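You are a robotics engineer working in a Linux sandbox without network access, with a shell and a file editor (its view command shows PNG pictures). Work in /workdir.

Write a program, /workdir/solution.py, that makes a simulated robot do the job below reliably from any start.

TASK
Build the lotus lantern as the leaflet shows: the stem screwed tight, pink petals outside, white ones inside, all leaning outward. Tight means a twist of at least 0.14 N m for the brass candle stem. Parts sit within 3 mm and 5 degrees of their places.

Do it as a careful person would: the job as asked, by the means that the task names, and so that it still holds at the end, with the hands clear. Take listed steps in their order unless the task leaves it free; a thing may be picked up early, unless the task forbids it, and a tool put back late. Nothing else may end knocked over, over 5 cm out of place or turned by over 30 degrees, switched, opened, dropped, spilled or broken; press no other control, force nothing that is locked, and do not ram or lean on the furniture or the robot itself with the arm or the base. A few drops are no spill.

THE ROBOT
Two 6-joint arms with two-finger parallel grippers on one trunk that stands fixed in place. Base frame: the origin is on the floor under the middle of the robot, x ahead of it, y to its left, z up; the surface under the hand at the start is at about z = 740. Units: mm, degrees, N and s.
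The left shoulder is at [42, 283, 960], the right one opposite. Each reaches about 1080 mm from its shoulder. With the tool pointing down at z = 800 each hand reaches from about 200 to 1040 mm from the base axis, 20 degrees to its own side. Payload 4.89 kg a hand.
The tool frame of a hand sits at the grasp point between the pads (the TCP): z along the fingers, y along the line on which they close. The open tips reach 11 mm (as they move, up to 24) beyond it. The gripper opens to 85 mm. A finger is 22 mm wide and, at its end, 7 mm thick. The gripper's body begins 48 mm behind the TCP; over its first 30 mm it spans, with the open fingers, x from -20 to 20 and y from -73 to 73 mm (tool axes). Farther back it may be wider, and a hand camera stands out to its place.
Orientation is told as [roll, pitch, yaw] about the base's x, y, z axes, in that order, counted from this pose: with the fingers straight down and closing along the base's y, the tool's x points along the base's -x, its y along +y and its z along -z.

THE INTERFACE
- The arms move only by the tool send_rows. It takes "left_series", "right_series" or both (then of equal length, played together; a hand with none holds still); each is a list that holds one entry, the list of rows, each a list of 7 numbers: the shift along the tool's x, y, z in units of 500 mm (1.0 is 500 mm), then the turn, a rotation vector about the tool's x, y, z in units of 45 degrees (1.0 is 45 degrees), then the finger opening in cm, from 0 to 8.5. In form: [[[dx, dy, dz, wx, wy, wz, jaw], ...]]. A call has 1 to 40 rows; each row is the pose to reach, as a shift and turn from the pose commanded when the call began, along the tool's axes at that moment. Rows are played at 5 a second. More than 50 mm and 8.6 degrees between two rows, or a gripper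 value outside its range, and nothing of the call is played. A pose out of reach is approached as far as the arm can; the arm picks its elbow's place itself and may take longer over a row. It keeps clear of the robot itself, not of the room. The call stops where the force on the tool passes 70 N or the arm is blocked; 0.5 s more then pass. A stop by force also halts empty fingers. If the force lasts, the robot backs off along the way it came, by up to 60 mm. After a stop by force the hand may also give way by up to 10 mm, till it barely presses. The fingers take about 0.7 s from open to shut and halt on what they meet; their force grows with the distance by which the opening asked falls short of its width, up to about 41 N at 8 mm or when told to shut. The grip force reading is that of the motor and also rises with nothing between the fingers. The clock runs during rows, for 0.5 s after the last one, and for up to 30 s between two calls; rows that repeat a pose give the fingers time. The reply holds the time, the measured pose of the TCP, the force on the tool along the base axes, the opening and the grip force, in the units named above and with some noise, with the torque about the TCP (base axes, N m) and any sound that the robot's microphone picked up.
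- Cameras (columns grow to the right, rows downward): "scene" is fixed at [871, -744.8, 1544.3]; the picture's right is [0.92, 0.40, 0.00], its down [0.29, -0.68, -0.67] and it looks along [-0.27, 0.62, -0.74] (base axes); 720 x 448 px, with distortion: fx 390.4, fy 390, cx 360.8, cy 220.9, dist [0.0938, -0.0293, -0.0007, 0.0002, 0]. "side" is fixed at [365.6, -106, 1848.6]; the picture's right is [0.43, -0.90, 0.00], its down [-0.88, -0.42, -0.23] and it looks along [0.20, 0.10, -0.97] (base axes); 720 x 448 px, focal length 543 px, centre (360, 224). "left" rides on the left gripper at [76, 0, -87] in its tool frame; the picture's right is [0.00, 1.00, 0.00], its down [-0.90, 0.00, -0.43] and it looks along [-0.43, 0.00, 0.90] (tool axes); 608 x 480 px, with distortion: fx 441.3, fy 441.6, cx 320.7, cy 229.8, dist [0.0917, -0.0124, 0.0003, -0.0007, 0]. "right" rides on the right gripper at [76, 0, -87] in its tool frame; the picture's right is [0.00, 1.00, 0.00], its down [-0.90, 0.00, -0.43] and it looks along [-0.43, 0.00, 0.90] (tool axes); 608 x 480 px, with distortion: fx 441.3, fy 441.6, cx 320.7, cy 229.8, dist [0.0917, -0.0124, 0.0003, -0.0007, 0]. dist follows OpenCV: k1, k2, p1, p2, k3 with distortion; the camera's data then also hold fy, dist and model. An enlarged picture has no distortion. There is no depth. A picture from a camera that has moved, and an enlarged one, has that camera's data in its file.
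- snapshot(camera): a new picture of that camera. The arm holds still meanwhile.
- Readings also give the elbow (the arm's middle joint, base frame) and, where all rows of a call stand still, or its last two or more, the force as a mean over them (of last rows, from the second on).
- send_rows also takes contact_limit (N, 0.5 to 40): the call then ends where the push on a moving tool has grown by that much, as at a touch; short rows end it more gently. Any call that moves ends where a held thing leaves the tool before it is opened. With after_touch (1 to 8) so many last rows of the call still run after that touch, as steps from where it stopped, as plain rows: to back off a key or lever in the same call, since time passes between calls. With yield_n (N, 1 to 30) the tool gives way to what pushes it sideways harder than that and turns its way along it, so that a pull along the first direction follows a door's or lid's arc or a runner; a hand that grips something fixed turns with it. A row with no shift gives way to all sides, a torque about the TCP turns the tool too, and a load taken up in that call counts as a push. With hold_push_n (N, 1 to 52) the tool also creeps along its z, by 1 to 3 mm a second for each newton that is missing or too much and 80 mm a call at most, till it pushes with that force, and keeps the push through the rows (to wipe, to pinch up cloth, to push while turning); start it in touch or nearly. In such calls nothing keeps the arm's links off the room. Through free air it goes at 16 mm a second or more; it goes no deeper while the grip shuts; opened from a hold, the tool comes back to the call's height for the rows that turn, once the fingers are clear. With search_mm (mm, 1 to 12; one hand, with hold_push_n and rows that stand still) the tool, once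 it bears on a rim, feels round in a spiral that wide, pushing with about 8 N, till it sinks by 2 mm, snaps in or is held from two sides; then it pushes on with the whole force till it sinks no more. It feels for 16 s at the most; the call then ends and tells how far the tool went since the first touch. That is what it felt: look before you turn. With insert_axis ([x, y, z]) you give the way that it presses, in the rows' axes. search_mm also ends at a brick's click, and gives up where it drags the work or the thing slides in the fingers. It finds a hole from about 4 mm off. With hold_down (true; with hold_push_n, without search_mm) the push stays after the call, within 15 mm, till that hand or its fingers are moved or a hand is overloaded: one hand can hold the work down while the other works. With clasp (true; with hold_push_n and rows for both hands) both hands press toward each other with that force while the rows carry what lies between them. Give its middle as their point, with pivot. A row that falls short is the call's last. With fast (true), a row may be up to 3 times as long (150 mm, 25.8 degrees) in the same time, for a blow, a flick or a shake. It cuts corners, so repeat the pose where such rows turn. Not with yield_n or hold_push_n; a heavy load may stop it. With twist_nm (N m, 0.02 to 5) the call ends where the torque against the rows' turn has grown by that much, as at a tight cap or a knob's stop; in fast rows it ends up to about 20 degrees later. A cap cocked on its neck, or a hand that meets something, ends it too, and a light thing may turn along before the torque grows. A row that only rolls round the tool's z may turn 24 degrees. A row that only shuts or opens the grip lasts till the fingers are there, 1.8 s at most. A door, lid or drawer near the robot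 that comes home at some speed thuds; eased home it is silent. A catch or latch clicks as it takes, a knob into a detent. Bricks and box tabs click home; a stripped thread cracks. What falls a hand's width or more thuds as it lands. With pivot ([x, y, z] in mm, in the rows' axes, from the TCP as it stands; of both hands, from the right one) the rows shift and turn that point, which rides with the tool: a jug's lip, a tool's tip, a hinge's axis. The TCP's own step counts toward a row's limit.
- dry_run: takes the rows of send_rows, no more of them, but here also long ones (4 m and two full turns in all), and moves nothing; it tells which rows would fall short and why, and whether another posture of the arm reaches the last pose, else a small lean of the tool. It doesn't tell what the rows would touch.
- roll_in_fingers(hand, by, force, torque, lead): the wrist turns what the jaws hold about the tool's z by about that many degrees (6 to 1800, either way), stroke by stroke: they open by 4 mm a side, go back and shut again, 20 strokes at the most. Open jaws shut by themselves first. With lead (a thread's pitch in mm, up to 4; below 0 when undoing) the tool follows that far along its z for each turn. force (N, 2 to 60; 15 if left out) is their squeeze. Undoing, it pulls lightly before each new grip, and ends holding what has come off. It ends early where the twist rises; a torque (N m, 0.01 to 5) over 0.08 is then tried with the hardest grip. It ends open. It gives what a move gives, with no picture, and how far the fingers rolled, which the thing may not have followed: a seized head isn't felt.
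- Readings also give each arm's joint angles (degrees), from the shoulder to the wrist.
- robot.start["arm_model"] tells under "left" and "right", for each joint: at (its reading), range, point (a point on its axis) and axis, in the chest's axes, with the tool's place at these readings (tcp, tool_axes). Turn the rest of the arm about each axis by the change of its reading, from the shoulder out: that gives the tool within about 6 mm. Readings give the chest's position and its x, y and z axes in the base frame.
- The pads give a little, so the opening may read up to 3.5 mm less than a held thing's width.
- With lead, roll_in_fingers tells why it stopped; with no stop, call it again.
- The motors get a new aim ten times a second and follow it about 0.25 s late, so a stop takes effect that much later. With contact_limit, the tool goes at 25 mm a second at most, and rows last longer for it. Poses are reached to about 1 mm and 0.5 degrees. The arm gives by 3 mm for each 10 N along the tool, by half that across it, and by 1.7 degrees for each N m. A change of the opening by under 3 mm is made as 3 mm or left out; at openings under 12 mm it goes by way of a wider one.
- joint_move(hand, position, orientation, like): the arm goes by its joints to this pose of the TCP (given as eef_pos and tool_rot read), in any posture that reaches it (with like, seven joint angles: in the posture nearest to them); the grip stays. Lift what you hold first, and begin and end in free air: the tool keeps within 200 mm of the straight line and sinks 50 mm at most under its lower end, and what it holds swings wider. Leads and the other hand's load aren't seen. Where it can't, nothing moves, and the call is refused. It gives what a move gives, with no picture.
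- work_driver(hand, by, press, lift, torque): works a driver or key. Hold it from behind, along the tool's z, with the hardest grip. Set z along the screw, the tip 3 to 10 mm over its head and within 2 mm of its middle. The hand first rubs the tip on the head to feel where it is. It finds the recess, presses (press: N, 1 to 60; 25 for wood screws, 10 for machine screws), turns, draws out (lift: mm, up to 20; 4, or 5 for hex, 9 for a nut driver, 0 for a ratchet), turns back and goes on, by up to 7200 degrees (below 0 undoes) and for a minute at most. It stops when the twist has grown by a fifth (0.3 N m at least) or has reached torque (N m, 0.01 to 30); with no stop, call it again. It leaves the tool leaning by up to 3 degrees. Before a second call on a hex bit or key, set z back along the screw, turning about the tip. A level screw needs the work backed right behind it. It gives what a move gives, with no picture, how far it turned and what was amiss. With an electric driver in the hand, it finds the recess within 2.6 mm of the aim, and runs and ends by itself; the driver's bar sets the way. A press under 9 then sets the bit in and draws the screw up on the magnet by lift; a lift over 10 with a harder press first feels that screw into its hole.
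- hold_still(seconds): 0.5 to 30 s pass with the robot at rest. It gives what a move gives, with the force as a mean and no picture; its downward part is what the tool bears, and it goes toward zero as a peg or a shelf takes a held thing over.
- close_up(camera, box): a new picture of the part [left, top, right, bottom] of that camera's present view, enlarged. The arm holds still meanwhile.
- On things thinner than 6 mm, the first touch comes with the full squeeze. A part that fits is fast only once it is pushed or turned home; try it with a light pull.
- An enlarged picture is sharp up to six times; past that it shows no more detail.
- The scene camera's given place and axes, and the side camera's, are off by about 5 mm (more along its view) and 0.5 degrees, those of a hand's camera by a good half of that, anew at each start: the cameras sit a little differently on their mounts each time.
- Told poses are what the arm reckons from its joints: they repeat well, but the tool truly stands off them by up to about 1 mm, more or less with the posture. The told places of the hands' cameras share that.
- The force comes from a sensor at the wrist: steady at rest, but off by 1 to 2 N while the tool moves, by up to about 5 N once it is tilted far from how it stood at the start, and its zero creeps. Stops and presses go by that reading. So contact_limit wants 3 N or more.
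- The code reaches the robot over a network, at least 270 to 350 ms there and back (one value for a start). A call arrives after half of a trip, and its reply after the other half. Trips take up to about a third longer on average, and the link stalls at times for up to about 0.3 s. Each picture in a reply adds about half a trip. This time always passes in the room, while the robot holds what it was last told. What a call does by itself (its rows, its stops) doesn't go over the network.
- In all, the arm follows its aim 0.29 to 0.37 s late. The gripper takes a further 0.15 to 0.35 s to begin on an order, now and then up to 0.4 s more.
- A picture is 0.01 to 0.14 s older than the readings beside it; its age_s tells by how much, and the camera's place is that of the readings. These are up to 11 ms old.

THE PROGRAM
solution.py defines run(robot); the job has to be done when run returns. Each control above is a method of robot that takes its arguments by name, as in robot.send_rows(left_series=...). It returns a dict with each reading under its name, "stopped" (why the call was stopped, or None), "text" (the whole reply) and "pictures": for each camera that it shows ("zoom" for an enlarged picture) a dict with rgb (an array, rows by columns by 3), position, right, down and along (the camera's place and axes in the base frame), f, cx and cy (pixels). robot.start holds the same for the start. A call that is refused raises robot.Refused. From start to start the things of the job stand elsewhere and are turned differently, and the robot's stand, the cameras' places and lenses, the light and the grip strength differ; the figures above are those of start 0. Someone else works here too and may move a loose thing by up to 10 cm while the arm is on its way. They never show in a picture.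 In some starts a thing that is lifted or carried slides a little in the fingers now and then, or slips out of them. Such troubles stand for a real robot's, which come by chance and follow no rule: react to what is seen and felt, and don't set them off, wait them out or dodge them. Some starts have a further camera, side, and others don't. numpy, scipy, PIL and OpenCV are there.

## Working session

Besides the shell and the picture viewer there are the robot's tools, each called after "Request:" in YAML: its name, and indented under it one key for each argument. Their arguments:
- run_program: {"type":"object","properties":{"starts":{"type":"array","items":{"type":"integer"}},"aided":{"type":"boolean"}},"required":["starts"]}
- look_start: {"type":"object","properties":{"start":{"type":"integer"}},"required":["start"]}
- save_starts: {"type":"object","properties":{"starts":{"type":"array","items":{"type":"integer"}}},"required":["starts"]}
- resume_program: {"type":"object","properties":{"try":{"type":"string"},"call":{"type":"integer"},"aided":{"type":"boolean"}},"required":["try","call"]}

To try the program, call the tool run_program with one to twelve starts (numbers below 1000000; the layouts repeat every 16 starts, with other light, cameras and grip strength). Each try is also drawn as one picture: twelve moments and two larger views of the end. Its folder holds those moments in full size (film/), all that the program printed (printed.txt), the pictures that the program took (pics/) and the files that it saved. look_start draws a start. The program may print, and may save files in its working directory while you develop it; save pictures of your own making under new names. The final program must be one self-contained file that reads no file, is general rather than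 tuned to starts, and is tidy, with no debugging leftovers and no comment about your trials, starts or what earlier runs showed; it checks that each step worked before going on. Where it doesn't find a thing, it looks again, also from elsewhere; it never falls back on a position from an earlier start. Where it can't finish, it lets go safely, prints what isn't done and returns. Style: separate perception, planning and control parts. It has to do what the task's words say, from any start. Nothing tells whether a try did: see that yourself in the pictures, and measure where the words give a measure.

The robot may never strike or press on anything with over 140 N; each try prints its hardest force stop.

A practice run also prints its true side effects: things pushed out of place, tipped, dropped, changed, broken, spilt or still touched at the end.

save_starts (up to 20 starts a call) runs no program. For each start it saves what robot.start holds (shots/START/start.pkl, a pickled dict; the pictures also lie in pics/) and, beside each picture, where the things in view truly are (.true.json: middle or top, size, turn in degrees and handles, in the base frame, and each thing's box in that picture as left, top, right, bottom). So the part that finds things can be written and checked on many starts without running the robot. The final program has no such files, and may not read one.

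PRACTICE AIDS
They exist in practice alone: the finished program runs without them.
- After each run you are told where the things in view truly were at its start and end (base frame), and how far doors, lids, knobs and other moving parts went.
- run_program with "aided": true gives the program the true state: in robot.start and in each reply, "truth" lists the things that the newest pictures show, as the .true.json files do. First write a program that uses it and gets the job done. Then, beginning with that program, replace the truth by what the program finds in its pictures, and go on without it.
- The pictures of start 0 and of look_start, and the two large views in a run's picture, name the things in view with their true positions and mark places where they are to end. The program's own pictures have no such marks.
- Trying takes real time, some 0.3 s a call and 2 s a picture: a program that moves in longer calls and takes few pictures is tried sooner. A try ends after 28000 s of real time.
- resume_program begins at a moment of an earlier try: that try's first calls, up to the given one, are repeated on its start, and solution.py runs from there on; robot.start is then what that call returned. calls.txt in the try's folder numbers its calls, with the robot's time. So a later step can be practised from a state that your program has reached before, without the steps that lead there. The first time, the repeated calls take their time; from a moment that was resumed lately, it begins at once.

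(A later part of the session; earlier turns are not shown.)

```bash
cd /workdir; d=$(ls -d runs/025*); echo $d; grep -E "Setback|JOB|laid|SURVEY|INJECT|truth|found|round v|The end" $d/log.txt | cut -c1-150 | awk '!(/truth/ && $NF=="r57")'
```

```text
runs/025_start3
1066 SURVEY v6 base [646.2 -65.2] -33.5 leaflet True racks 2 w0.73 w0.67 w0.65 w0.63 w0.57 w0.55
      truth [472.0, -100.0, 746.0] 97.0 109 r178
      truth [440.0, -181.0, 746.0] -92.0 110 r237
      truth [498.0, -272.0, 746.0] -107.0 109 r254
      truth [471.0, 55.0, 746.0] 1.0 109 r212
      found white [ 439.7 -182.   745.4] -91 109 0.65
      found white [ 497.5 -272.8  745.2] -107 109 0.63
      found white [469.5  53.3 745.2] 1 109 0.57
      found white [ 472.8 -100.7  744.8] 97 109 0.55
1066 JOB white [ 764. -362.  800.] 0.73 right waist -12 in c6 -> ('white', 5) None cpu 13
1094 INJECT 125 [ 695.8 -177.8  893. ] pitch 2
Setback: the white petal left the right hand.
1119 SURVEY v17 base [646.2 -65.2] -33.5 leaflet True racks 2 w0.65 w0.63 w0.63 w0.61 w0.57 w0.52
      truth [472.0, -100.0, 746.0] 97.0 109 r178
      truth [440.0, -181.0, 746.0] -92.0 110 r237
      truth [498.0, -272.0, 746.0] -107.0 109 r254
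      truth [726.0, -220.0, 746.0] 76.0 109 r174
      truth [471.0, 55.0, 746.0] 1.0 109 r212
      found white [ 727.1 -221.2  745.4] 76 109 0.63
      found white [ 497.5 -272.3  744.9] -107 109 0.63
      found white [ 439.7 -181.3  744.9] -91 109 0.61
      found white [ 472.4 -100.4  745.1] 97 109 0.57
      found white [470.2  53.  745.3] 2 109 0.52
1119 JOB white [480. -99. 743.] 0.57 right tab 109.15474065025552 out c-0 -> ('white', 1) (15, True, array([ 480., -218.,  815.])) cpu 29
1176 INJECT 105 [ 554.7 -116.8  877.5] pitch 42
Setback: the white petal left the left hand.
1238   round v33 [601.3 -72.4 763.6] 4
1238 SURVEY v33 base [646.2 -65.2] -33.5 leaflet True racks 2 w0.66 w0.64 w0.64 w0.62 w0.61 w0.58
      truth [603.0, -82.0, 773.0] -168.0 113 r46
      truth [440.0, -181.0, 746.0] -92.0 110 r237
      truth [498.0, -272.0, 746.0] -107.0 109 r254
      truth [726.0, -220.0, 746.0] 76.0 109 r174
      truth [471.0, 55.0, 746.0] 1.0 109 r212
      found white [ 440.1 -181.9  745.2] -91 109 0.66
      found white [ 497.9 -272.8  745.2] -107 109 0.64
      found white [ 727.3 -221.5  745.6] 75 109 0.64
      found white [469.6  53.1 745.1] 1 109 0.61
      found white [602.7 -80.8 773. ] -168 113 0.58
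1238 JOB white [470.  46. 743.] 0.61 left tab 109.25873123113864 out c-0 -> ('white', 1) (15, True, array([480., 118., 815.])) cpu 57
1290 INJECT 115 [582.1  25.6 877.6] pitch 29
Setback: the white petal left the right hand.
1348   round v49 [601.7 -72.7 763.8] 4
1376   round v53 [621.8 -18.2 763.5] 4
1376 SURVEY v53 base [646.2 -65.2] -33.5 leaflet True racks 2 w0.64 w0.62 w0.60 w0.59 w0.57 w0.52
      truth [603.0, -82.0, 773.0] -168.0 113 r46
      truth [440.0, -181.0, 746.0] -92.0 110 r237
      truth [498.0, -272.0, 746.0] -107.0 109 r254
      truth [726.0, -220.0, 746.0] 76.0 109 r174
      truth [623.0, -8.0, 765.0] 173.0 68 r62
      found white [ 727.  -221.2  745.4] 76 109 0.62
      found white [ 497.4 -272.5  744.9] -107 109 0.60
      found white [ 439.6 -181.6  744.9] -92 109 0.59
      found white [602.4 -81.  773.2] -168 113 0.57
      found white [623.3  -8.7 765.9] 173 69 0.52
1376 JOB white [ 490. -270.  742.] 0.60 right tab 109.36751403149958 out c-1 -> ('white', 4) (15, True, array([ 550., -286.,  815.])) cpu 88
1433 INJECT 85 [ 606.2 -136.5  895.6] pitch 12
Setback: the white petal left the left hand.
1493   round v69 [601.7 -72.1 763.2] 4
1522   round v73 [629.1  15.8 799.9] 4
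1522 SURVEY v73 base [646.2 -65.2] -33.5 leaflet True racks 2 w0.66 w0.66 w0.63 w0.56 w0.58 w0.51
      truth [603.0, -82.0, 773.0] -168.0 113 r46
      truth [440.0, -181.0, 746.0] -92.0 110 r237
      truth [580.0, -180.0, 744.0] 156.0 75 r133
      truth [726.0, -220.0, 746.0] 76.0 109 r174
      truth [623.0, -8.0, 765.0] 173.0 68 r62
      found white [ 727.4 -221.7  745.6] 76 109 0.66
      found white [ 440.1 -181.9  745.2] -91 109 0.66
      found white [ 581.2 -180.4  745.3] -24 109 0.56
      found white [602.5 -81.  772.9] -168 113 0.58
      found white [622.6  -9.2 765.5] 173 68 0.51
1522 JOB white [ 432. -182.  743.] 0.66 right tab 109.0939403826867 in c0 -> ('white', 3) (15, True, array([ 480., -218.,  815.])) cpu 124
1584 INJECT 135 [ 528.7 -127.   902.8] pitch 40
Setback: the white petal left the left hand.
1644   round v89 [601.9 -73.5 763.4] 4
1672   round v93 [622.6 -15.3 763.5] 4
1706   round v97 [ 588. -156.  758.] 4
1706 SURVEY v97 base [646.2 -65.2] -33.5 leaflet True racks 2 w0.65 w0.63 w0.53 w0.56 w0.54 w0.40
      truth [603.0, -82.0, 770.0] -166.0 109 r46
      truth [590.0, -212.0, 745.0] -79.0 75 r157
      truth [583.0, -182.0, 744.0] 158.0 75 r133
      truth [726.0, -220.0, 746.0] 76.0 109 r174
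      truth [623.0, -8.0, 765.0] 173.0 68 r62
      found white [ 727.2 -221.2  745.2] 76 109 0.63
      found white [ 591.6 -213.3  745.5] 103 109 0.53
      found white [602.7 -81.1 769.5] -167 109 0.56
      found white [623.2  -8.7 765.9] 173 68 0.54
      found white [ 548.7 -210.8  827.3] -115 55 0.40
1706 JOB white [ 542. -211.  832.] 0.40 right waist -5 in c9 -> ('white', 4) None cpu 168
Setback: the white petal isn't where it was.
1778   round v112 [ 599.2 -211.2  743. ] 4
1814   round v116 [628.7  15.4 799.8] 4
1843   round v120 [621.4 -19.4 763. ] 4
1878   round v124 [596.1 -56.6 799.8] 4
1878 SURVEY v124 base [646.2 -65.2] -33.5 leaflet True racks 2 w0.65 w0.61 w0.59 w0.39 w0.55 w0.49
      truth [603.0, -82.0, 770.0] -166.0 109 r46
      truth [590.0, -212.0, 745.0] -79.0 75 r157
      truth [583.0, -182.0, 744.0] 158.0 75 r133
      truth [726.0, -220.0, 746.0] 76.0 109 r174
      truth [623.0, -8.0, 765.0] 173.0 68 r62
      found white [ 727.1 -221.8  745.7] 76 109 0.61
      found white [ 591.  -212.   745.8] -79 75 0.59
      found white [ 597.3 -146.6  781.8] -163 130 0.39
      found white [623.2  -8.8 765.7] 173 69 0.55
      found white [602.7 -81.2 770.1] -166 110 0.49
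1878 JOB white [ 599. -211.  748.] 0.59 left tab -74.61849631057005 out c3 -> ('white', 4) (15, True, array([ 550., -286.,  815.])) cpu 221
Setback: the left hand has no clear way.
1928   laid [471.8  48.5 771.6]
1993   round v139 [469.9  34.7 743.2] 4
2021   round v143 [622.8 -15.3 763.4] 4
2021 SURVEY v143 base [646.2 -65.2] -33.5 leaflet True racks 2 w0.65 w0.62 w0.52 w0.48 w0.64 w0.57
      truth [603.0, -82.0, 770.0] -166.0 109 r46
      truth [471.0, 28.0, 744.0] 2.0 75 r198
      truth [583.0, -182.0, 744.0] 158.0 75 r133
      truth [726.0, -220.0, 746.0] 76.0 109 r174
      truth [623.0, -8.0, 765.0] 173.0 68 r62
      found white [ 727.4 -221.5  745.2] 76 109 0.62
      found white [ 583.9 -182.1  745.3] -23 109 0.52
      found white [603.6 -81.1 765.8] -166 109 0.48
      found white [470.3  27.8 743.8] 2 75 0.64
      found white [623.2  -8.7 766. ] 173 69 0.57
2021 JOB white [ 535. -539.  743.] 0.65 right tab 108.97338235269596 out c-2 -> ('white', 0) (15, True, array([ 550., -421.,  815.])) cpu 256
2082 INJECT 70 [ 669.8 -129.9  904.6] pitch 13
Setback: the white petal left the left hand.
2145   round v159 [629.1  15.5 799.9] 4
2171   round v163 [621.3 -20.  763.1] 4
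2205   round v167 [596.  -56.6 799.8] 4
2205 SURVEY v167 base [646.2 -65.2] -33.5 leaflet True racks 2 w0.63 w0.54 w0.53 w0.56 w0.49 w0.55
      truth [603.0, -82.0, 770.0] -166.0 109 r46
      truth [471.0, 28.0, 744.0] 2.0 75 r198
      truth [674.0, -96.0, 768.0] -53.0 75 r42
      truth [583.0, -182.0, 744.0] 158.0 75 r133
      truth [726.0, -220.0, 746.0] 76.0 109 r174
      truth [623.0, -8.0, 765.0] 173.0 68 r62
      found white [ 727.3 -221.4  745.5] 76 109 0.63
      found white [ 584.1 -181.9  745.3] -23 109 0.54
      found white [469.4  26.5 745.4] -178 109 0.53
      found white [623.1  -8.6 765.8] 173 69 0.56
      found white [570.  -91.3 835.4] -58 144 0.49
      found white [602.7 -81.1 769.8] -167 109 0.55
2205 JOB white [574. -93. 829.] 0.49 right tab -159.26819110033003 in c3 -> ('white', 5) (-5, True, array([480., 118., 870.])) cpu 300
Setback: the white petal isn't where it was.
The end False
```

```bash
cd /workdir && ls && wc -l src/*.py && ls dev && ls runs | tail -30
```

```text
__pycache__
dev
pics
runs
shots
solution.py
src
start0
v
   139 src/00_head.py
   128 src/10_robot.py
   297 src/20_parts.py
   109 src/25_scene.py
   227 src/30_vision.py
   448 src/35_find.py
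   191 src/37_check.py
   190 src/40_room.py
   556 src/45_jobs.py
   179 src/50_body.py
   488 src/60_build.py
  2952 total
basefit.py
build.sh
dims.py
e1.py
e2.py
e3.py
e4.py
e5.py
ed.py
explib.py
lib.py
mont.py
ortho.py
pink.pkl
pink2.pkl
resume.py
shapefit.py
shapefit2.py
t_find.py
t_kin.py
t_mock.py
t_plan.py
t_tip.py
trace.py
white.pkl
white2.pkl
x1.py
x2.py
x3.py
x4.py
x5.py
x6.py
x7.py
x8.py
xl.py
y1.py
z1.py
z2.py
z3.py
015_start47
016_start48
016_start49
017_start64
017_start65
018_start66
018_start67
018_start68
018_start69
019_start70
019_start71
019_start72
019_start73
020_start74
020_start75
020_start76
020_start77
020_start78
020_start87
021_start0
021_start22
021_start3
022_start0
022_start22
022_start3
023_start0
023_start3
024_start0
024_start3
025_start3
```

```bash
cd /workdir && cat src/00_head.py src/10_robot.py src/20_parts.py src/25_scene.py
```

```text
"""Build the lotus lantern with two arms.

The order is the leaflet's: stem screwed onto the base, liner into the stem, tealight into
the liner, six pink petals into the outer slots, six white petals into the inner slots.

The file has five parts: geometry, models of the robot and the parts, perception, planning
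and control.  Lengths are in mm and angles in degrees.  A pose is a 4 x 4 matrix, in the
robot's base frame unless its name says otherwise.
"""
import itertools
from dataclasses import dataclass, field, replace
from functools import cached_property, lru_cache

import cv2
import numpy as np
from scipy import ndimage
from scipy.optimize import linear_sum_assignment
from scipy.spatial import cKDTree
from scipy.spatial.distance import cdist
from scipy.spatial.transform import Rotation

cv2.setNumThreads(1)


# ======================================================================================
# Geometry
# ======================================================================================

UP = np.array([0.0, 0.0, 1.0])
TOOL_DOWN = np.diag([-1.0, 1.0, -1.0])


def unit(v):
    v = np.asarray(v, float)
    return v / np.maximum(np.linalg.norm(v, axis=-1, keepdims=True), 1e-12)


def wrap(angle, period=360.0):
    return (angle + period / 2) % period - period / 2


def heading(degrees):
    return np.array([np.cos(np.radians(degrees)), np.sin(np.radians(degrees)), 0.0])


def azimuth(v):
    return float(np.degrees(np.arctan2(v[1], v[0])))


def angle_between(a, b):
    return float(np.degrees(np.arccos(np.clip(unit(a) @ unit(b), -1, 1))))


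def turn(vector):
    """Rotation matrix of a rotation vector."""
    return cv2.Rodrigues(np.radians(np.asarray(vector, float)))[0]


def turn_vector(rotation):
    return Rotation.from_matrix(rotation).as_rotvec(degrees=True)


def turn_x(angle):
    return turn([angle, 0, 0])


def turn_y(angle):
    return turn([0, angle, 0])


def turn_z(angle):
    return turn([0, 0, angle])


def pose_of(position=(0, 0, 0), rotation=np.eye(3)):
    pose = np.eye(4)
    pose[:3, :3], pose[:3, 3] = rotation, position
    return pose


def inverse(pose):
    return pose_of(-pose[:3, :3].T @ pose[:3, 3], pose[:3, :3].T)


def transform(pose, points):
    return np.asarray(points, float) @ pose[:3, :3].T + pose[:3, 3]


def shifted(pose, offset):
    return pose_of(pose[:3, 3] + offset, pose[:3, :3])


def backed(pose, distance):
    """The pose drawn back along its own z axis."""
    return shifted(pose, -distance * pose[:3, 2])


def turned_about(pose, rotation, point):
    return pose_of(point + rotation @ (pose[:3, 3] - point), rotation @ pose[:3, :3])


def gap_between(a, b):
    """Distance and angle between two poses."""
    cosine = (np.trace(a[:3, :3].T @ b[:3, :3]) - 1) / 2
    return (float(np.linalg.norm(a[:3, 3] - b[:3, 3])),
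            float(np.degrees(np.arccos(np.clip(cosine, -1, 1)))))


def blend(a, b, share):
    step = turn_vector(a[:3, :3].T @ b[:3, :3])
    return pose_of(a[:3, 3] + share * (b[:3, 3] - a[:3, 3]), a[:3, :3] @ turn(share * step))


def circle(radius, z=0.0, count=48):
    angles = np.linspace(0, 2 * np.pi, count, endpoint=False)
    return np.c_[radius * np.cos(angles), radius * np.sin(angles), np.full(count, z)]


def grid(*axes):
    return np.stack(np.meshgrid(*axes, indexing="ij"), -1).reshape(-1, len(axes))


def span(low, high, step):
    return np.linspace(low, high, max(2, int(np.ceil(abs(high - low) / step)) + 1))


def box_corners(low, high):
    return grid(*zip(low, high))


def box_distances(points, low, high):
    """How far points are from a box along its axes; negative inside."""
    return np.maximum(low - points, points - high).max(axis=-1)


def segment_distances(points, a, b):
    share = np.clip((points - a) @ (b - a) / max((b - a) @ (b - a), 1e-9), 0, 1)
    return np.linalg.norm(points - a - share[:, None] * (b - a), axis=1)


# ======================================================================================
# Models: the robot
# ======================================================================================

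HANDS = ("left", "right")
SIDE = {"left": 1.0, "right": -1.0}
OTHER = {"left": "right", "right": "left"}
WIDE_OPEN = 85.0
CAMERA_MOUNT = pose_of([76.2, 0.0, -86.1], turn_y(-25.5) @ turn_z(90))
SLIM_BOXES = np.array([True, True, False] * 2 + [False] * 5)        # which of gripper_boxes()
HAND_OUTLINE = np.concatenate([box_corners((-21, -75, -100), (21, 75, 20)),
                               box_corners((-59, -22, -128), (104, 22, -80))])


def finger_reach(opening):
    """How far the fingertips stand beyond the TCP; the linkage swings them out as it shuts."""
    return float(np.sqrt(57.5 ** 2 - (opening / 2 - 5.5) ** 2) - 33.0)


def finger_boxes(opening):
    """Pads, finger backs and knuckles as (low corner, high corner) in the tool frame."""
    tip, inner = finger_reach(opening), opening / 2
    one_side = [((-11, inner, tip - 38), (11, inner + 7, tip)),
                ((-7, inner + 7, tip - 38), (7, inner + 14, tip - 6)),
                ((-19, inner - 2, tip - 52), (19, inner + 30, tip - 37))]
    mirrored = [((lo[0], -hi[1], lo[2]), (hi[0], -lo[1], hi[2])) for lo, hi in one_side]
    return np.array(one_side + mirrored, float)


def gripper_boxes(opening):
    """The whole hand: fingers, linkage, body, camera and connector."""
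    tip, outer = finger_reach(opening), min(opening / 2 + 42, 75)
    body = [((-20, -outer, tip - 68), (20, outer, tip - 50)),
            ((-21, -75, -100), (21, 75, tip - 66)),
            ((-39, -42, -200), (39, 42, -98)),
            ((30, -16, -128), (104, 16, -80)),
            ((-59, -22, -122), (-28, 22, -80))]
    return np.concatenate([finger_boxes(opening), np.array(body, float)])


@lru_cache(maxsize=None)
def hand_points(opening):
    """Points all through the hand, and which of them belong to the fingers' ends."""
    groups = [grid(*(span(low, high, 6 if slim else 19) for low, high in box.T))
              for box, slim in zip(gripper_boxes(opening), SLIM_BOXES)]
    return np.concatenate(groups), np.repeat(SLIM_BOXES, [len(group) for group in groups])


@dataclass
class Posture:
    """An arm's joint angles, balls over its links, its hand's corners, its leeway in degrees."""
    joints: np.ndarray
    balls: np.ndarray
    radii: np.ndarray
    hand: np.ndarray
    leeway: float

    @property
    def roll(self):
        return self.joints[5]

    def distance_to(self, other):
        return min((cdist(self.balls, other.balls) - self.radii[:, None] - other.radii).min(),
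                   (cdist(self.hand, other.balls) - other.radii).min())


class Kinematics:
    """Closed-form inverse kinematics of one arm in its working posture (elbow up).

    The left arm is the mirror image of the right one, so both are solved as a right arm."""

    def __init__(self, hand, model, chest):
        self.mirror = np.array([1.0, -SIDE[hand], 1.0])
        points = (np.array(model["point"], float) + chest) * self.mirror
        tcp = (np.array(model["tcp"], float) + chest) * self.mirror
        lateral = heading(model["at"][0] + 90)
        self.shoulder = points[0]
        self.shoulder_offset = (points[1] - points[0]) @ lateral
        self.wrist_offset = (points[5] - points[0]) @ lateral
        self.upper, self.fore = (np.linalg.norm(d - (d @ lateral) * lateral)
                                 for d in (points[3] - points[1], points[4] - points[3]))
        self.wrist_length = abs((tcp - points[5]) @ (np.array(model["axis"][5]) * self.mirror))
        self.tool_length = abs((tcp - points[5]) @ (np.array(model["axis"][6]) * self.mirror))
        self.limits = np.delete(np.array(model["range"], float), 2, axis=0)

    def solve(self, tool):
        """The posture that puts the tool at this pose; None when it is out of reach."""
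        x, z = tool[:3, 0] * self.mirror, tool[:3, 2] * self.mirror
        wrist = tool[:3, 3] * self.mirror - self.tool_length * z
        offset = wrist - self.shoulder
        radius = np.hypot(offset[0], offset[1])
        if radius < self.wrist_offset + 20:
            return None
        pan = azimuth(offset) - np.degrees(np.arcsin(self.wrist_offset / radius))
        ahead, lateral = heading(pan), heading(pan + 90)
        link = unit(z @ ahead * UP - z[2] * ahead)
        bend = wrist - self.wrist_length * link
        forward, up = (bend - self.shoulder) @ ahead, bend[2] - self.shoulder[2]
        cosine = ((forward ** 2 + up ** 2 - self.upper ** 2 - self.fore ** 2)
                  / (2 * self.upper * self.fore))
        if abs(cosine) >= 1:
            return None
        elbow = np.arccos(cosine)
        lift = np.arctan2(forward, up) - np.arctan2(self.fore * np.sin(elbow),
                                                    self.upper + self.fore * cosine)
        pitch = lift + elbow + np.pi / 2 - np.arctan2(link @ ahead, link[2])
        swing = np.arccos(z @ lateral)
        sideways = np.sin(swing) * lateral - np.cos(swing) * unit(z - (z @ lateral) * lateral)
        roll = np.arctan2(x @ sideways, -x @ link)
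        joints = np.r_[pan, np.degrees([lift, elbow, pitch, swing, roll])]
        elbow_at = self.shoulder + self.upper * (np.sin(lift) * ahead + np.cos(lift) * UP)
        inward = self.shoulder_offset * lateral
        forearm_end = bend - self.wrist_offset * lateral
        links = [(self.shoulder + inward, elbow_at + inward, 62.0, 8),
                 (elbow_at, forearm_end, 50.0, 9),
                 (forearm_end, bend, 52.0, 4),
                 (bend - 15 * link, wrist, 48.0, 4),
                 (wrist - 15 * z, wrist + 100 * z, 44.0, 4)]
        balls = np.concatenate([np.linspace(a, b, count) for a, b, _, count in links])
        radii = np.concatenate([[radius] * count for _, _, radius, count in links])
        hand = transform(tool, HAND_OUTLINE) * self.mirror
        from_trunk = min(np.min(balls[-12:, 0] - radii[-12:]) - 30, hand[:, 0].min() - 90,
                         segment_distances(hand, *links[0][:2]).min() - 85)
        leeway = min(np.min(joints - self.limits[:, 0]), np.min(self.limits[:, 1] - joints),
                     joints[2] - 14, 159 - joints[2], joints[4] - 20, 160 - joints[4],
                     from_trunk / 3)
        return Posture(joints, balls * self.mirror, radii, hand * self.mirror, float(leeway))

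# ======================================================================================
# Models: the parts
# ======================================================================================

TABLE_Z = 740.0
WORK_MIDDLE, WORK_HALF_SIZE = np.array([620.0, -50.0]), np.array([420.0, 640.0])
RACK_TOP = TABLE_Z + 20.0
BASE_RADIUS, BASE_TOP, STUD_HEIGHT = 85.0, TABLE_Z + 24.0, 9.0
SLOT_RING = {"pink": (68.0, 0.0), "white": (44.0, 30.0)}        # radius, angle of the first slot
SLOT_LENGTH, SLOT_WIDTH, SLOT_DEPTH = 16.6, 4.4, 12.0
RESTING_LEAN = 4.0                      # a tab has play, so its petal sags outward by this much


@dataclass
class Edges:
    """Points on a part's visible edges, each with the direction in which it gets brighter."""
    points: np.ndarray
    brighter: np.ndarray
    visible: np.ndarray
    weight: np.ndarray


def slot_pose(base, colour, index):
    """Middle of a slot's mouth: x along the slot, y outward, z up."""
    radius, first = SLOT_RING[colour]
    angle = first + 60.0 * index
    return base @ pose_of(radius * heading(angle), turn_z(angle - 90))


class BaseShape:
    """The lantern base.  Its frame is in the middle of its top, x through an outer slot."""
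    layer, slack = "green", 0.15

    def __init__(self):
        along, across = np.linspace(-0.4, 0.4, 6), np.array([-0.15, 0.15])
        mouth = [((a * SLOT_LENGTH, s * SLOT_WIDTH / 2, 0), (0, s, 0))
                 for s in (1, -1) for a in along]
        mouth += [((s * SLOT_LENGTH / 2, a * SLOT_WIDTH, 0), (s, 0, 0))
                  for s in (1, -1) for a in across]
        points, outward = np.array(mouth, float).transpose(1, 0, 2)
        slots = [slot_pose(np.eye(4), colour, i) for colour in SLOT_RING for i in range(6)]
        self.slots = np.array([slot[:3, 3] for slot in slots])
        self.points = np.concatenate([transform(slot, points) for slot in slots])
        self.outward = np.concatenate([outward @ slot[:3, :3].T for slot in slots])

    def edges(self, eye):
        count = len(self.points)
        return Edges(self.points, self.outward, np.ones(count, bool), np.ones(count))


class PetalShape:
    """A petal: a glass blade, bent but not cupped, in a brass rim on a brass tab.

    Its frame is in the middle of the tab's end: x across, y the way it leans, z up the tab."""
    layer, slack = "blue", 0.15
    RIM, GLASS = 1.27, 1.0                 # radius of the rim, half the thickness of the glass
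    TAB = np.array([15.6, 3.3, 18.6])

    def __init__(self, width, rests, half_widths, leans, heights):
        self.width = width                 # as the fingers feel it
        self.rests = rests                 # turns about x: flat on the table, propped on a board
        self.rim = np.c_[half_widths, leans, heights]
        widest = self.rim[:, 0] > self.rim[:, 0].max() - 0.6
        self.waist = self.rim[widest].mean(axis=0) * [0, 1, 1]
        self.tip = self.rim[-1] * [0, 1, 1]
        tab = grid([-7.8, 0, 7.8], [0], span(0, self.TAB[2], 5))
        self.cloud = np.concatenate([tab] + [self.rim * [s, 1, 1]
                                             for s in np.linspace(-1, 1, 7)])
        self.trace_rim()

    def resting(self, rotation, floor=TABLE_Z):
        """The pose, at the origin of the floor plan, in which it touches a floor so turned."""
        return pose_of([0, 0, floor + self.RIM - (self.cloud @ rotation[2]).min()], rotation)

    def trace_rim(self):
        """Points all round the rim's wire, each with its directions."""
        loop = np.concatenate([self.rim, self.rim[::-1] * [-1, 1, 1], self.rim[:1]])
        rise = unit(np.diff(self.rim, axis=0) * [0, 1, 1])
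        rise = np.concatenate([rise, rise[-1:], rise[::-1], rise[:1]])
        counts = [2] * (len(self.rim) - 1)
        counts = counts + [1] + counts + [6]
        piece = np.repeat(np.arange(len(counts)), counts)
        share = np.concatenate([(np.arange(n) + 0.5) / n for n in counts])
        self.wire = loop[piece] + share[:, None] * np.diff(loop, axis=0)[piece]
        self.along = unit(np.diff(loop, axis=0))[piece]
        self.normal = np.cross(rise, [1, 0, 0])[piece]
        self.inward = np.cross(self.along, self.normal)
        self.free = piece < len(counts) - 1

    def hides(self, points, eye):
        """Which of the points lie behind the blade or the tab when seen from the eye."""
        profile = np.r_[[self.TAB * [0.5, 0, 0]], self.rim]
        start, step = profile[:-1], np.diff(profile, axis=0)
        ray = (eye - points)[:, None]
        gap = start - points[:, None]
        cross = ray[..., 1] * step[:, 2] - ray[..., 2] * step[:, 1] + 1e-9
        far = (gap[..., 1] * step[:, 2] - gap[..., 2] * step[:, 1]) / cross
< truncated lines 366-374 >
...axis=1)
        normal = self.normal * np.sign(facing)[:, None]
        flank = unit(np.cross(sight, self.along))
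        flank *= np.sign(np.sum(flank * self.inward, axis=1))[:, None]
        overhung = np.sum(flank * normal, axis=1) * self.RIM > self.GLASS
        seam = np.sqrt(self.RIM ** 2 - self.GLASS ** 2) * self.inward + self.GLASS * normal
        inner = self.wire + np.where(overhung[:, None], self.RIM * flank, seam)
        return [(inner, flank, np.abs(facing) > np.where(self.free, 0.25, 0.5), 1.0),
                (self.wire - self.RIM * flank, -flank, self.free & (np.abs(facing) > 0.12), 0.35)]

    def tab_edges(self, eye):
        """The outline of the tab, which is dark in blue light."""
        corner = self.TAB * [0.5, 0.5, 1.0]
        found = []
        for start, end, faces, count in (
                [((x, y, 0), (x, y, 1), ((x, 0, 0), (0, y, 0)), 5)
                 for x in (1, -1) for y in (1, -1)]
                + [((x, -1, 0), (x, 1, 0), ((x, 0, 0), (0, 0, -1)), 1) for x in (1, -1)]
                + [((-1, y, 0), (1, y, 0), ((0, y, 0), (0, 0, -1)), 6) for y in (1, -1)]):
            start, end, faces = corner * start, corner * end, np.array(faces, float)
            points = start + np.outer((np.arange(count) + 1) / (count + 1), end - start)
            sight = unit(eye - points)
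            outward = unit(np.cross(sight, end - start))
            outward *= np.sign(outward @ faces.sum(axis=0))[:, None]
            found.append((points, outward, np.prod(sight @ faces.T, axis=1) < 0, 0.6))
        return found

    def edges(self, eye):
        groups = self.glass_edges(eye) + self.tab_edges(eye)
        points, brighter, visible = (np.concatenate([g[i] for g in groups]) for i in range(3))
        weight = np.concatenate([np.full(len(g[0]), g[3]) for g in groups])
        return Edges(points, brighter, visible & ~self.hides(points, eye), weight)


class RoundShape:
    """The stem, the liner or the tealight.  Its frame is in the middle of its top.

    `seat`: how high over the base it ends up.  `entry`: how much higher it stands if it
    misses its place, and how far it has to sink from there to be in."""
    slack = 0.6

    def __init__(self, radius, foot, height, wall, layer, seat, entry, grip_depth):
        self.radius, self.height, self.wall, self.layer = radius, height, wall, layer
        self.top_when_built = BASE_TOP + seat + height
        self.entry, self.grip_depth = entry, grip_depth
        self.width, self.waist = 2 * radius, -wall / 2 * UP
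        self.tilt_on_side = 90 - np.degrees(np.arctan2(radius - foot, height - wall))
        self.cloud = np.concatenate([circle(radius, z, 24) for z in (0, -wall / 2, -wall)]
                                    + [circle(foot, -height, 24)])

    def resting(self, rotation, floor=TABLE_Z):
        """The pose, at the origin of the floor plan, in which it touches a floor so turned."""
        return pose_of([0, 0, floor - (self.cloud @ rotation[2]).min()], rotation)

    def hides(self, points, eye):
        """Which of the points, all lower than its top, lie behind it when seen from the eye."""
        hidden = np.zeros(len(points), bool)
        for z in (0.0, -self.wall / 2, -self.wall):
            share = (z - points[:, 2]) / (eye[2] - points[:, 2])
            crossing = points[:, :2] + share[:, None] * (eye - points)[:, :2]
            hidden |= (share > 0.02) & (np.linalg.norm(crossing, axis=1) < self.radius + 1.0)
        return hidden

    def edges(self, eye):
        points, outward = circle(self.radius), circle(1.0)
        ones = np.ones(len(points))
        if self.layer == "blue":           # pale wax against a grey cup
            return Edges(points, -outward, ones > 0, ones)
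        near_side = np.sum(outward * (eye - points), axis=1) > 0
        return Edges(points - np.outer(near_side, self.wall * UP), outward, ones > 0, ones)


class RingsShape:
    """The circular edges that a round part shows from close by, each as (radius, height)."""
    layer, slack = "colour", 0.25

    def __init__(self, top, skirt=()):
        self.points = np.concatenate([circle(*ring) for ring in (*top, *skirt)])
        self.outward = unit(self.points * [1, 1, 0])
        self.on_top = np.arange(len(self.points)) < len(circle(1.0)) * len(top)

    def edges(self, eye):
        near_side = np.sum(self.outward * unit(eye - self.points), axis=1) > 0.15
        return Edges(self.points, self.outward, self.on_top | near_side,
                     np.full(len(self.points), 0.9))


class TurnedShape:
    """A round part from any side: its profile and the corner of its hollow as (radius, height)."""
    layer, slack = "colour", 0.25

    def __init__(self, profile, hollow=(), wick=0):
        self.radii, self.heights = np.array(profile, float)[::-1].T
        self.hollow = hollow or (0, 0)
        rings = profile + [(hollow[0], profile[0][1]), hollow] if hollow else profile
        self.rings = np.concatenate([circle(*ring, int(1.5 * ring[0])) for ring in rings])
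        walls = [(r, z) for (r, high), (other, low) in zip(profile, profile[1:]) if r == other
                 for z in span(low, high, 2.5)[1:-1]]
        self.walls = np.array(walls + [(0.75, z) for z in np.arange(0.5, wick, 0.7)])

    def edges(self, eye):
        sides = np.outer([1, -1], unit(np.cross(UP, eye)))
        walls = (self.walls[:, :1, None] * sides + self.walls[:, 1:, None] * UP).reshape(-1, 3)
        points = np.r_[self.rings, walls]
        along = np.r_[unit(np.cross(UP, self.rings)), np.tile(UP, (len(walls), 1))]
        sight = unit(eye - points)
        x, y, z = (points + np.arange(2, 60, 1.5)[:, None, None] * sight).T
        inside = np.hypot(x, y) < np.interp(z, self.heights, self.radii, left=0, right=0) - 0.3
        inside &= (np.hypot(x, y) > self.hollow[0] + 0.3) | (z < self.hollow[1])
        return Edges(points, unit(np.cross(along, sight)), ~inside.any(axis=1),
                     np.full(len(points), 0.9))


class RackShape:
    """A wooden board with slots.  Its frame is in the middle of its top."""
    layer, slack = "greyness", 1.0

    def __init__(self, depth, width):
        self.half = np.array([depth, width]) / 2
        along = np.linspace(-0.95, 0.95, 14)[:, None]
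        sides = [np.array(side) for side in ((1, 0), (-1, 0), (0, 1), (0, -1))]
        outline = np.concatenate([(side + along * side[::-1]) * self.half for side in sides])
        self.points = np.c_[outline, np.zeros(len(outline))]
        self.outward = np.repeat([[*side, 0.0] for side in sides], len(along), axis=0)

    def covers(self, x, y):
        return (np.abs(x) < self.half[0]) & (np.abs(y) < self.half[1])

    def edges(self, eye):
        near_side = np.sum(self.outward * (eye - self.points), axis=1) > 0
        ones = np.ones(len(self.points))
        return Edges(self.points - np.outer(near_side, (RACK_TOP - TABLE_Z) * UP), self.outward,
                     ones > 0, ones)


class LeafletShape:
    """The leaflet on its stand.  Its frame is in the middle of its lower edge, x to the wall."""
    layer, slack = "blue", 2.0
    HALF_WIDTH, DEPTH, WALL = 210.0, 195.0, 225.0
    TOP = np.array([160.0, 0.0, 250.0])

    def edges(self, eye):
        lower = np.outer(np.linspace(-0.97, 0.97, 30), [0, self.HALF_WIDTH, 0])
        rising = np.outer(np.linspace(0.04, 0.8, 12), self.TOP)
        points = np.concatenate([lower, rising + [0, self.HALF_WIDTH, 0],
                                 rising - [0, self.HALF_WIDTH, 0]])
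        inward = np.repeat([unit(self.TOP), [0, -1, 0], [0, 1, 0]], [30, 12, 12], axis=0)
        return Edges(points, inward, np.ones(len(points), bool), np.ones(len(points)))

    def hides(self, points, eye):
        normal = np.cross(self.TOP, [0, 1, 0])
        share = (points @ normal) / ((points - eye) @ normal + 1e-9)
        hit = points + share[:, None] * (eye - points)
        return ((share > 0) & (share < 1) & (np.abs(hit[:, 1]) < self.HALF_WIDTH + 5)
                & (hit[:, 2] > -5) & (hit[:, 2] < self.TOP[2] + 5))


ROUND = {
    "stem": RoundShape(27.5, 13.0, 36.0, 9.0, "greyness", 0.0, entry=(9.0, 3.2), grip_depth=13.0),
    "liner": RoundShape(23.5, 23.5, 16.0, 13.5, "greyness", 30.0, entry=(6.0, 3.5), grip_depth=7.0),
    "tealight": RoundShape(19.0, 19.0, 20.0, 20.0, "blue", 36.0, entry=(10.0, 7.5), grip_depth=7.0)}
TURNED = {"stem": TurnedShape([(27.5, 0), (27.5, -9), (13, -19), (13, -36)], hollow=(24, -6)),
          "liner": TurnedShape([(23.5, -1), (23.5, -15.3)], hollow=(20.7, -10)),
          "tealight": TurnedShape([(19, 0), (19, -20)], wick=6)}
RINGS = {"stem": RingsShape([(27.5, 0.0), (24.0, 0.0)], [(27.5, -9.0)]),
         "liner": RingsShape([(23.5, -1.2), (20.9, -1.2)], [(23.5, -16.0)]),
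         "tealight": RingsShape([(19.0, -0.2)])}
PETAL = {
    "pink": PetalShape(
        53.4, (-48, -35),
        [7.61, 11.20, 14.72, 17.56, 19.87, 22.29, 23.58, 24.90, 26.07, 26.61, 26.79, 26.82,
         26.12, 24.77, 23.37, 20.56, 17.74, 14.03, 9.90, 5.64, 1.08],
        [0.03, 0.95, 2.75, 4.83, 7.45, 10.42, 13.85, 17.51, 21.20, 25.00, 28.85, 32.72, 36.75,
         40.81, 44.90, 49.04, 53.02, 56.89, 60.50, 63.78, 66.80],
        [18.42, 22.96, 27.22, 31.33, 35.07, 38.48, 41.36, 43.89, 46.35, 48.59, 50.73, 52.83,
         54.62, 56.37, 58.12, 59.81, 61.91, 64.21, 66.92, 70.06, 73.46]),
    "white": PetalShape(
        41.3, (109, 92),
        [7.97, 9.99, 11.95, 13.91, 15.89, 17.68, 18.62, 19.77, 20.43, 20.76, 20.83, 20.75,
         19.79, 18.90, 17.56, 15.40, 13.25, 10.41, 7.39, 4.40, 0.97],
        [0.06, 0.08, 0.66, 1.45, 2.48, 3.68, 5.32, 6.98, 8.59, 10.22, 11.81, 13.37, 15.04,
         16.55, 18.02, 19.37, 20.51, 21.44, 22.09, 22.31, 22.40],
        [18.71, 22.76, 26.75, 30.70, 34.57, 38.38, 42.00, 45.59, 49.18, 52.73, 56.26, 59.78,
         63.21, 66.70, 70.18, 73.70, 77.29, 80.93, 84.60, 88.33, 92.06])}
SHAPE = {**ROUND, **PETAL}              # in the order of the leaflet
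ON_TOP = {"stem": "liner", "liner": "tealight"}
NAMES = {"stem": "stem", "liner": "liner", "tealight": "tealight",
         "pink": "pink petal", "white": "white petal"}
BASE = BaseShape()
RACKS = (RackShape(190.0, 224.0), RackShape(190.0, 200.0))
LEAFLET = LeafletShape()
# ======================================================================================
# Models: the scene
# ======================================================================================

@dataclass(eq=False)
class Part:
    """A petal, the stem, the liner or the tealight, and how well the pictures bore it out."""
    kind: str
    pose: np.ndarray
    support: float = 1.0

    @cached_property
    def cloud(self):
        return transform(self.pose, SHAPE[self.kind].cloud)

    @property
    def middle(self):
        return transform(self.pose, SHAPE[self.kind].waist)

    @property
    def tipped(self):
        """Whether it is a round part that doesn't stand upright."""
        return self.kind in ROUND and self.pose[2, 2] < 0.95

    def hides(self, points, eye):
        to_part = inverse(self.pose)
        return SHAPE[self.kind].hides(transform(to_part, points), transform(to_part, eye))


def places_of(kind):
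    """A place in the lantern is (kind, number of the slot or 0)."""
    return [(kind, index) for index in range(6 if kind in PETAL else 1)]


@dataclass
class Scene:
    """What stands on the table, and which places in the lantern are filled."""
    base: np.ndarray
    leaflet: np.ndarray = None
    racks: list = field(default_factory=list)
    loose: list = field(default_factory=list)
    filled: list = field(default_factory=list)
    ground: np.ndarray = None           # outline of an area that is known to be table

    def seat(self, place, lean=RESTING_LEAN):
        """The pose that a part has in its place."""
        kind, index = place
        if kind in ROUND:
            return pose_of([*self.base[:2, 3], ROUND[kind].top_when_built])
        return slot_pose(self.base, kind, index) @ pose_of([0, 0, -SLOT_DEPTH], turn_x(-lean))

    @property
    def built(self):
        return [Part(place[0], self.seat(place)) for place in self.filled]

    def free_places(self, kind):
        return [place for place in places_of(kind) if place not in self.filled]

    def missing(self, kind):
        """How many parts of a kind are neither in the lantern nor known to lie about."""
        return max(0, len(self.free_places(kind)) - sum(part.kind == kind for part in self.loose))

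    def floor(self, points):
        """The height of the table, the board or the base under each point."""
        points = np.atleast_2d(points)
        height = np.full(len(points), TABLE_Z)
        for shape, pose in self.racks:
            height[shape.covers(*transform(inverse(pose), points).T[:2])] = RACK_TOP
        height[np.linalg.norm(points[:, :2] - self.base[:2, 3], axis=1) < BASE_RADIUS] = BASE_TOP
        return height

    def outline_ground(self):
        """Whatever lies between things that stand on the table is table, too."""
        points = [transform(self.base, circle(BASE_RADIUS)),
                  *([part.middle, part.pose[:3, 3]] for part in self.loose if part.support > 0.45),
                  *(transform(pose, shape.points) for shape, pose in self.racks)]
        if self.ground is not None:
            points.append(np.c_[self.ground[:, 0], np.zeros(len(self.ground))])
        if self.leaflet is not None:
            points.append(transform(self.leaflet, [[0, s * LEAFLET.HALF_WIDTH, 0] for s in (1, -1)]))
        self.ground = cv2.convexHull(np.concatenate(points)[:, :2].astype(np.float32))

    def inset(self, point):
        """How far a point lies inside the known ground."""
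        return cv2.pointPolygonTest(self.ground, (float(point[0]), float(point[1])), True)

    def spots(self, step, inset):
        """A grid of points on the table, this far or more from the end of the known ground."""
        low, high = WORK_MIDDLE - WORK_HALF_SIZE, WORK_MIDDLE + WORK_HALF_SIZE
        points = grid(span(low[0], high[0], step), span(low[1], high[1], step), [TABLE_Z])
        return points[[self.inset(point) >= inset for point in points]]

    def off_limits(self, point, eye):
        """Whether what seems to lie at this point is print on the leaflet, or beyond our reach."""
        if np.any(np.abs(point[:2] - WORK_MIDDLE) > WORK_HALF_SIZE):
            return True
        if self.leaflet is None:
            return False
        to_leaflet = inverse(self.leaflet)
        return bool(LEAFLET.hides(transform(to_leaflet, [point]), transform(to_leaflet, eye))[0])

    def screen(self, *others):
        """A test for points that the built parts, or these others, hide from an eye."""
        parts = self.built + list(others)

        def hidden(points, eye):
            return np.any([part.hides(points, eye) for part in parts]
                          + [np.zeros(len(points), bool)], axis=0)
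        return hidden
```

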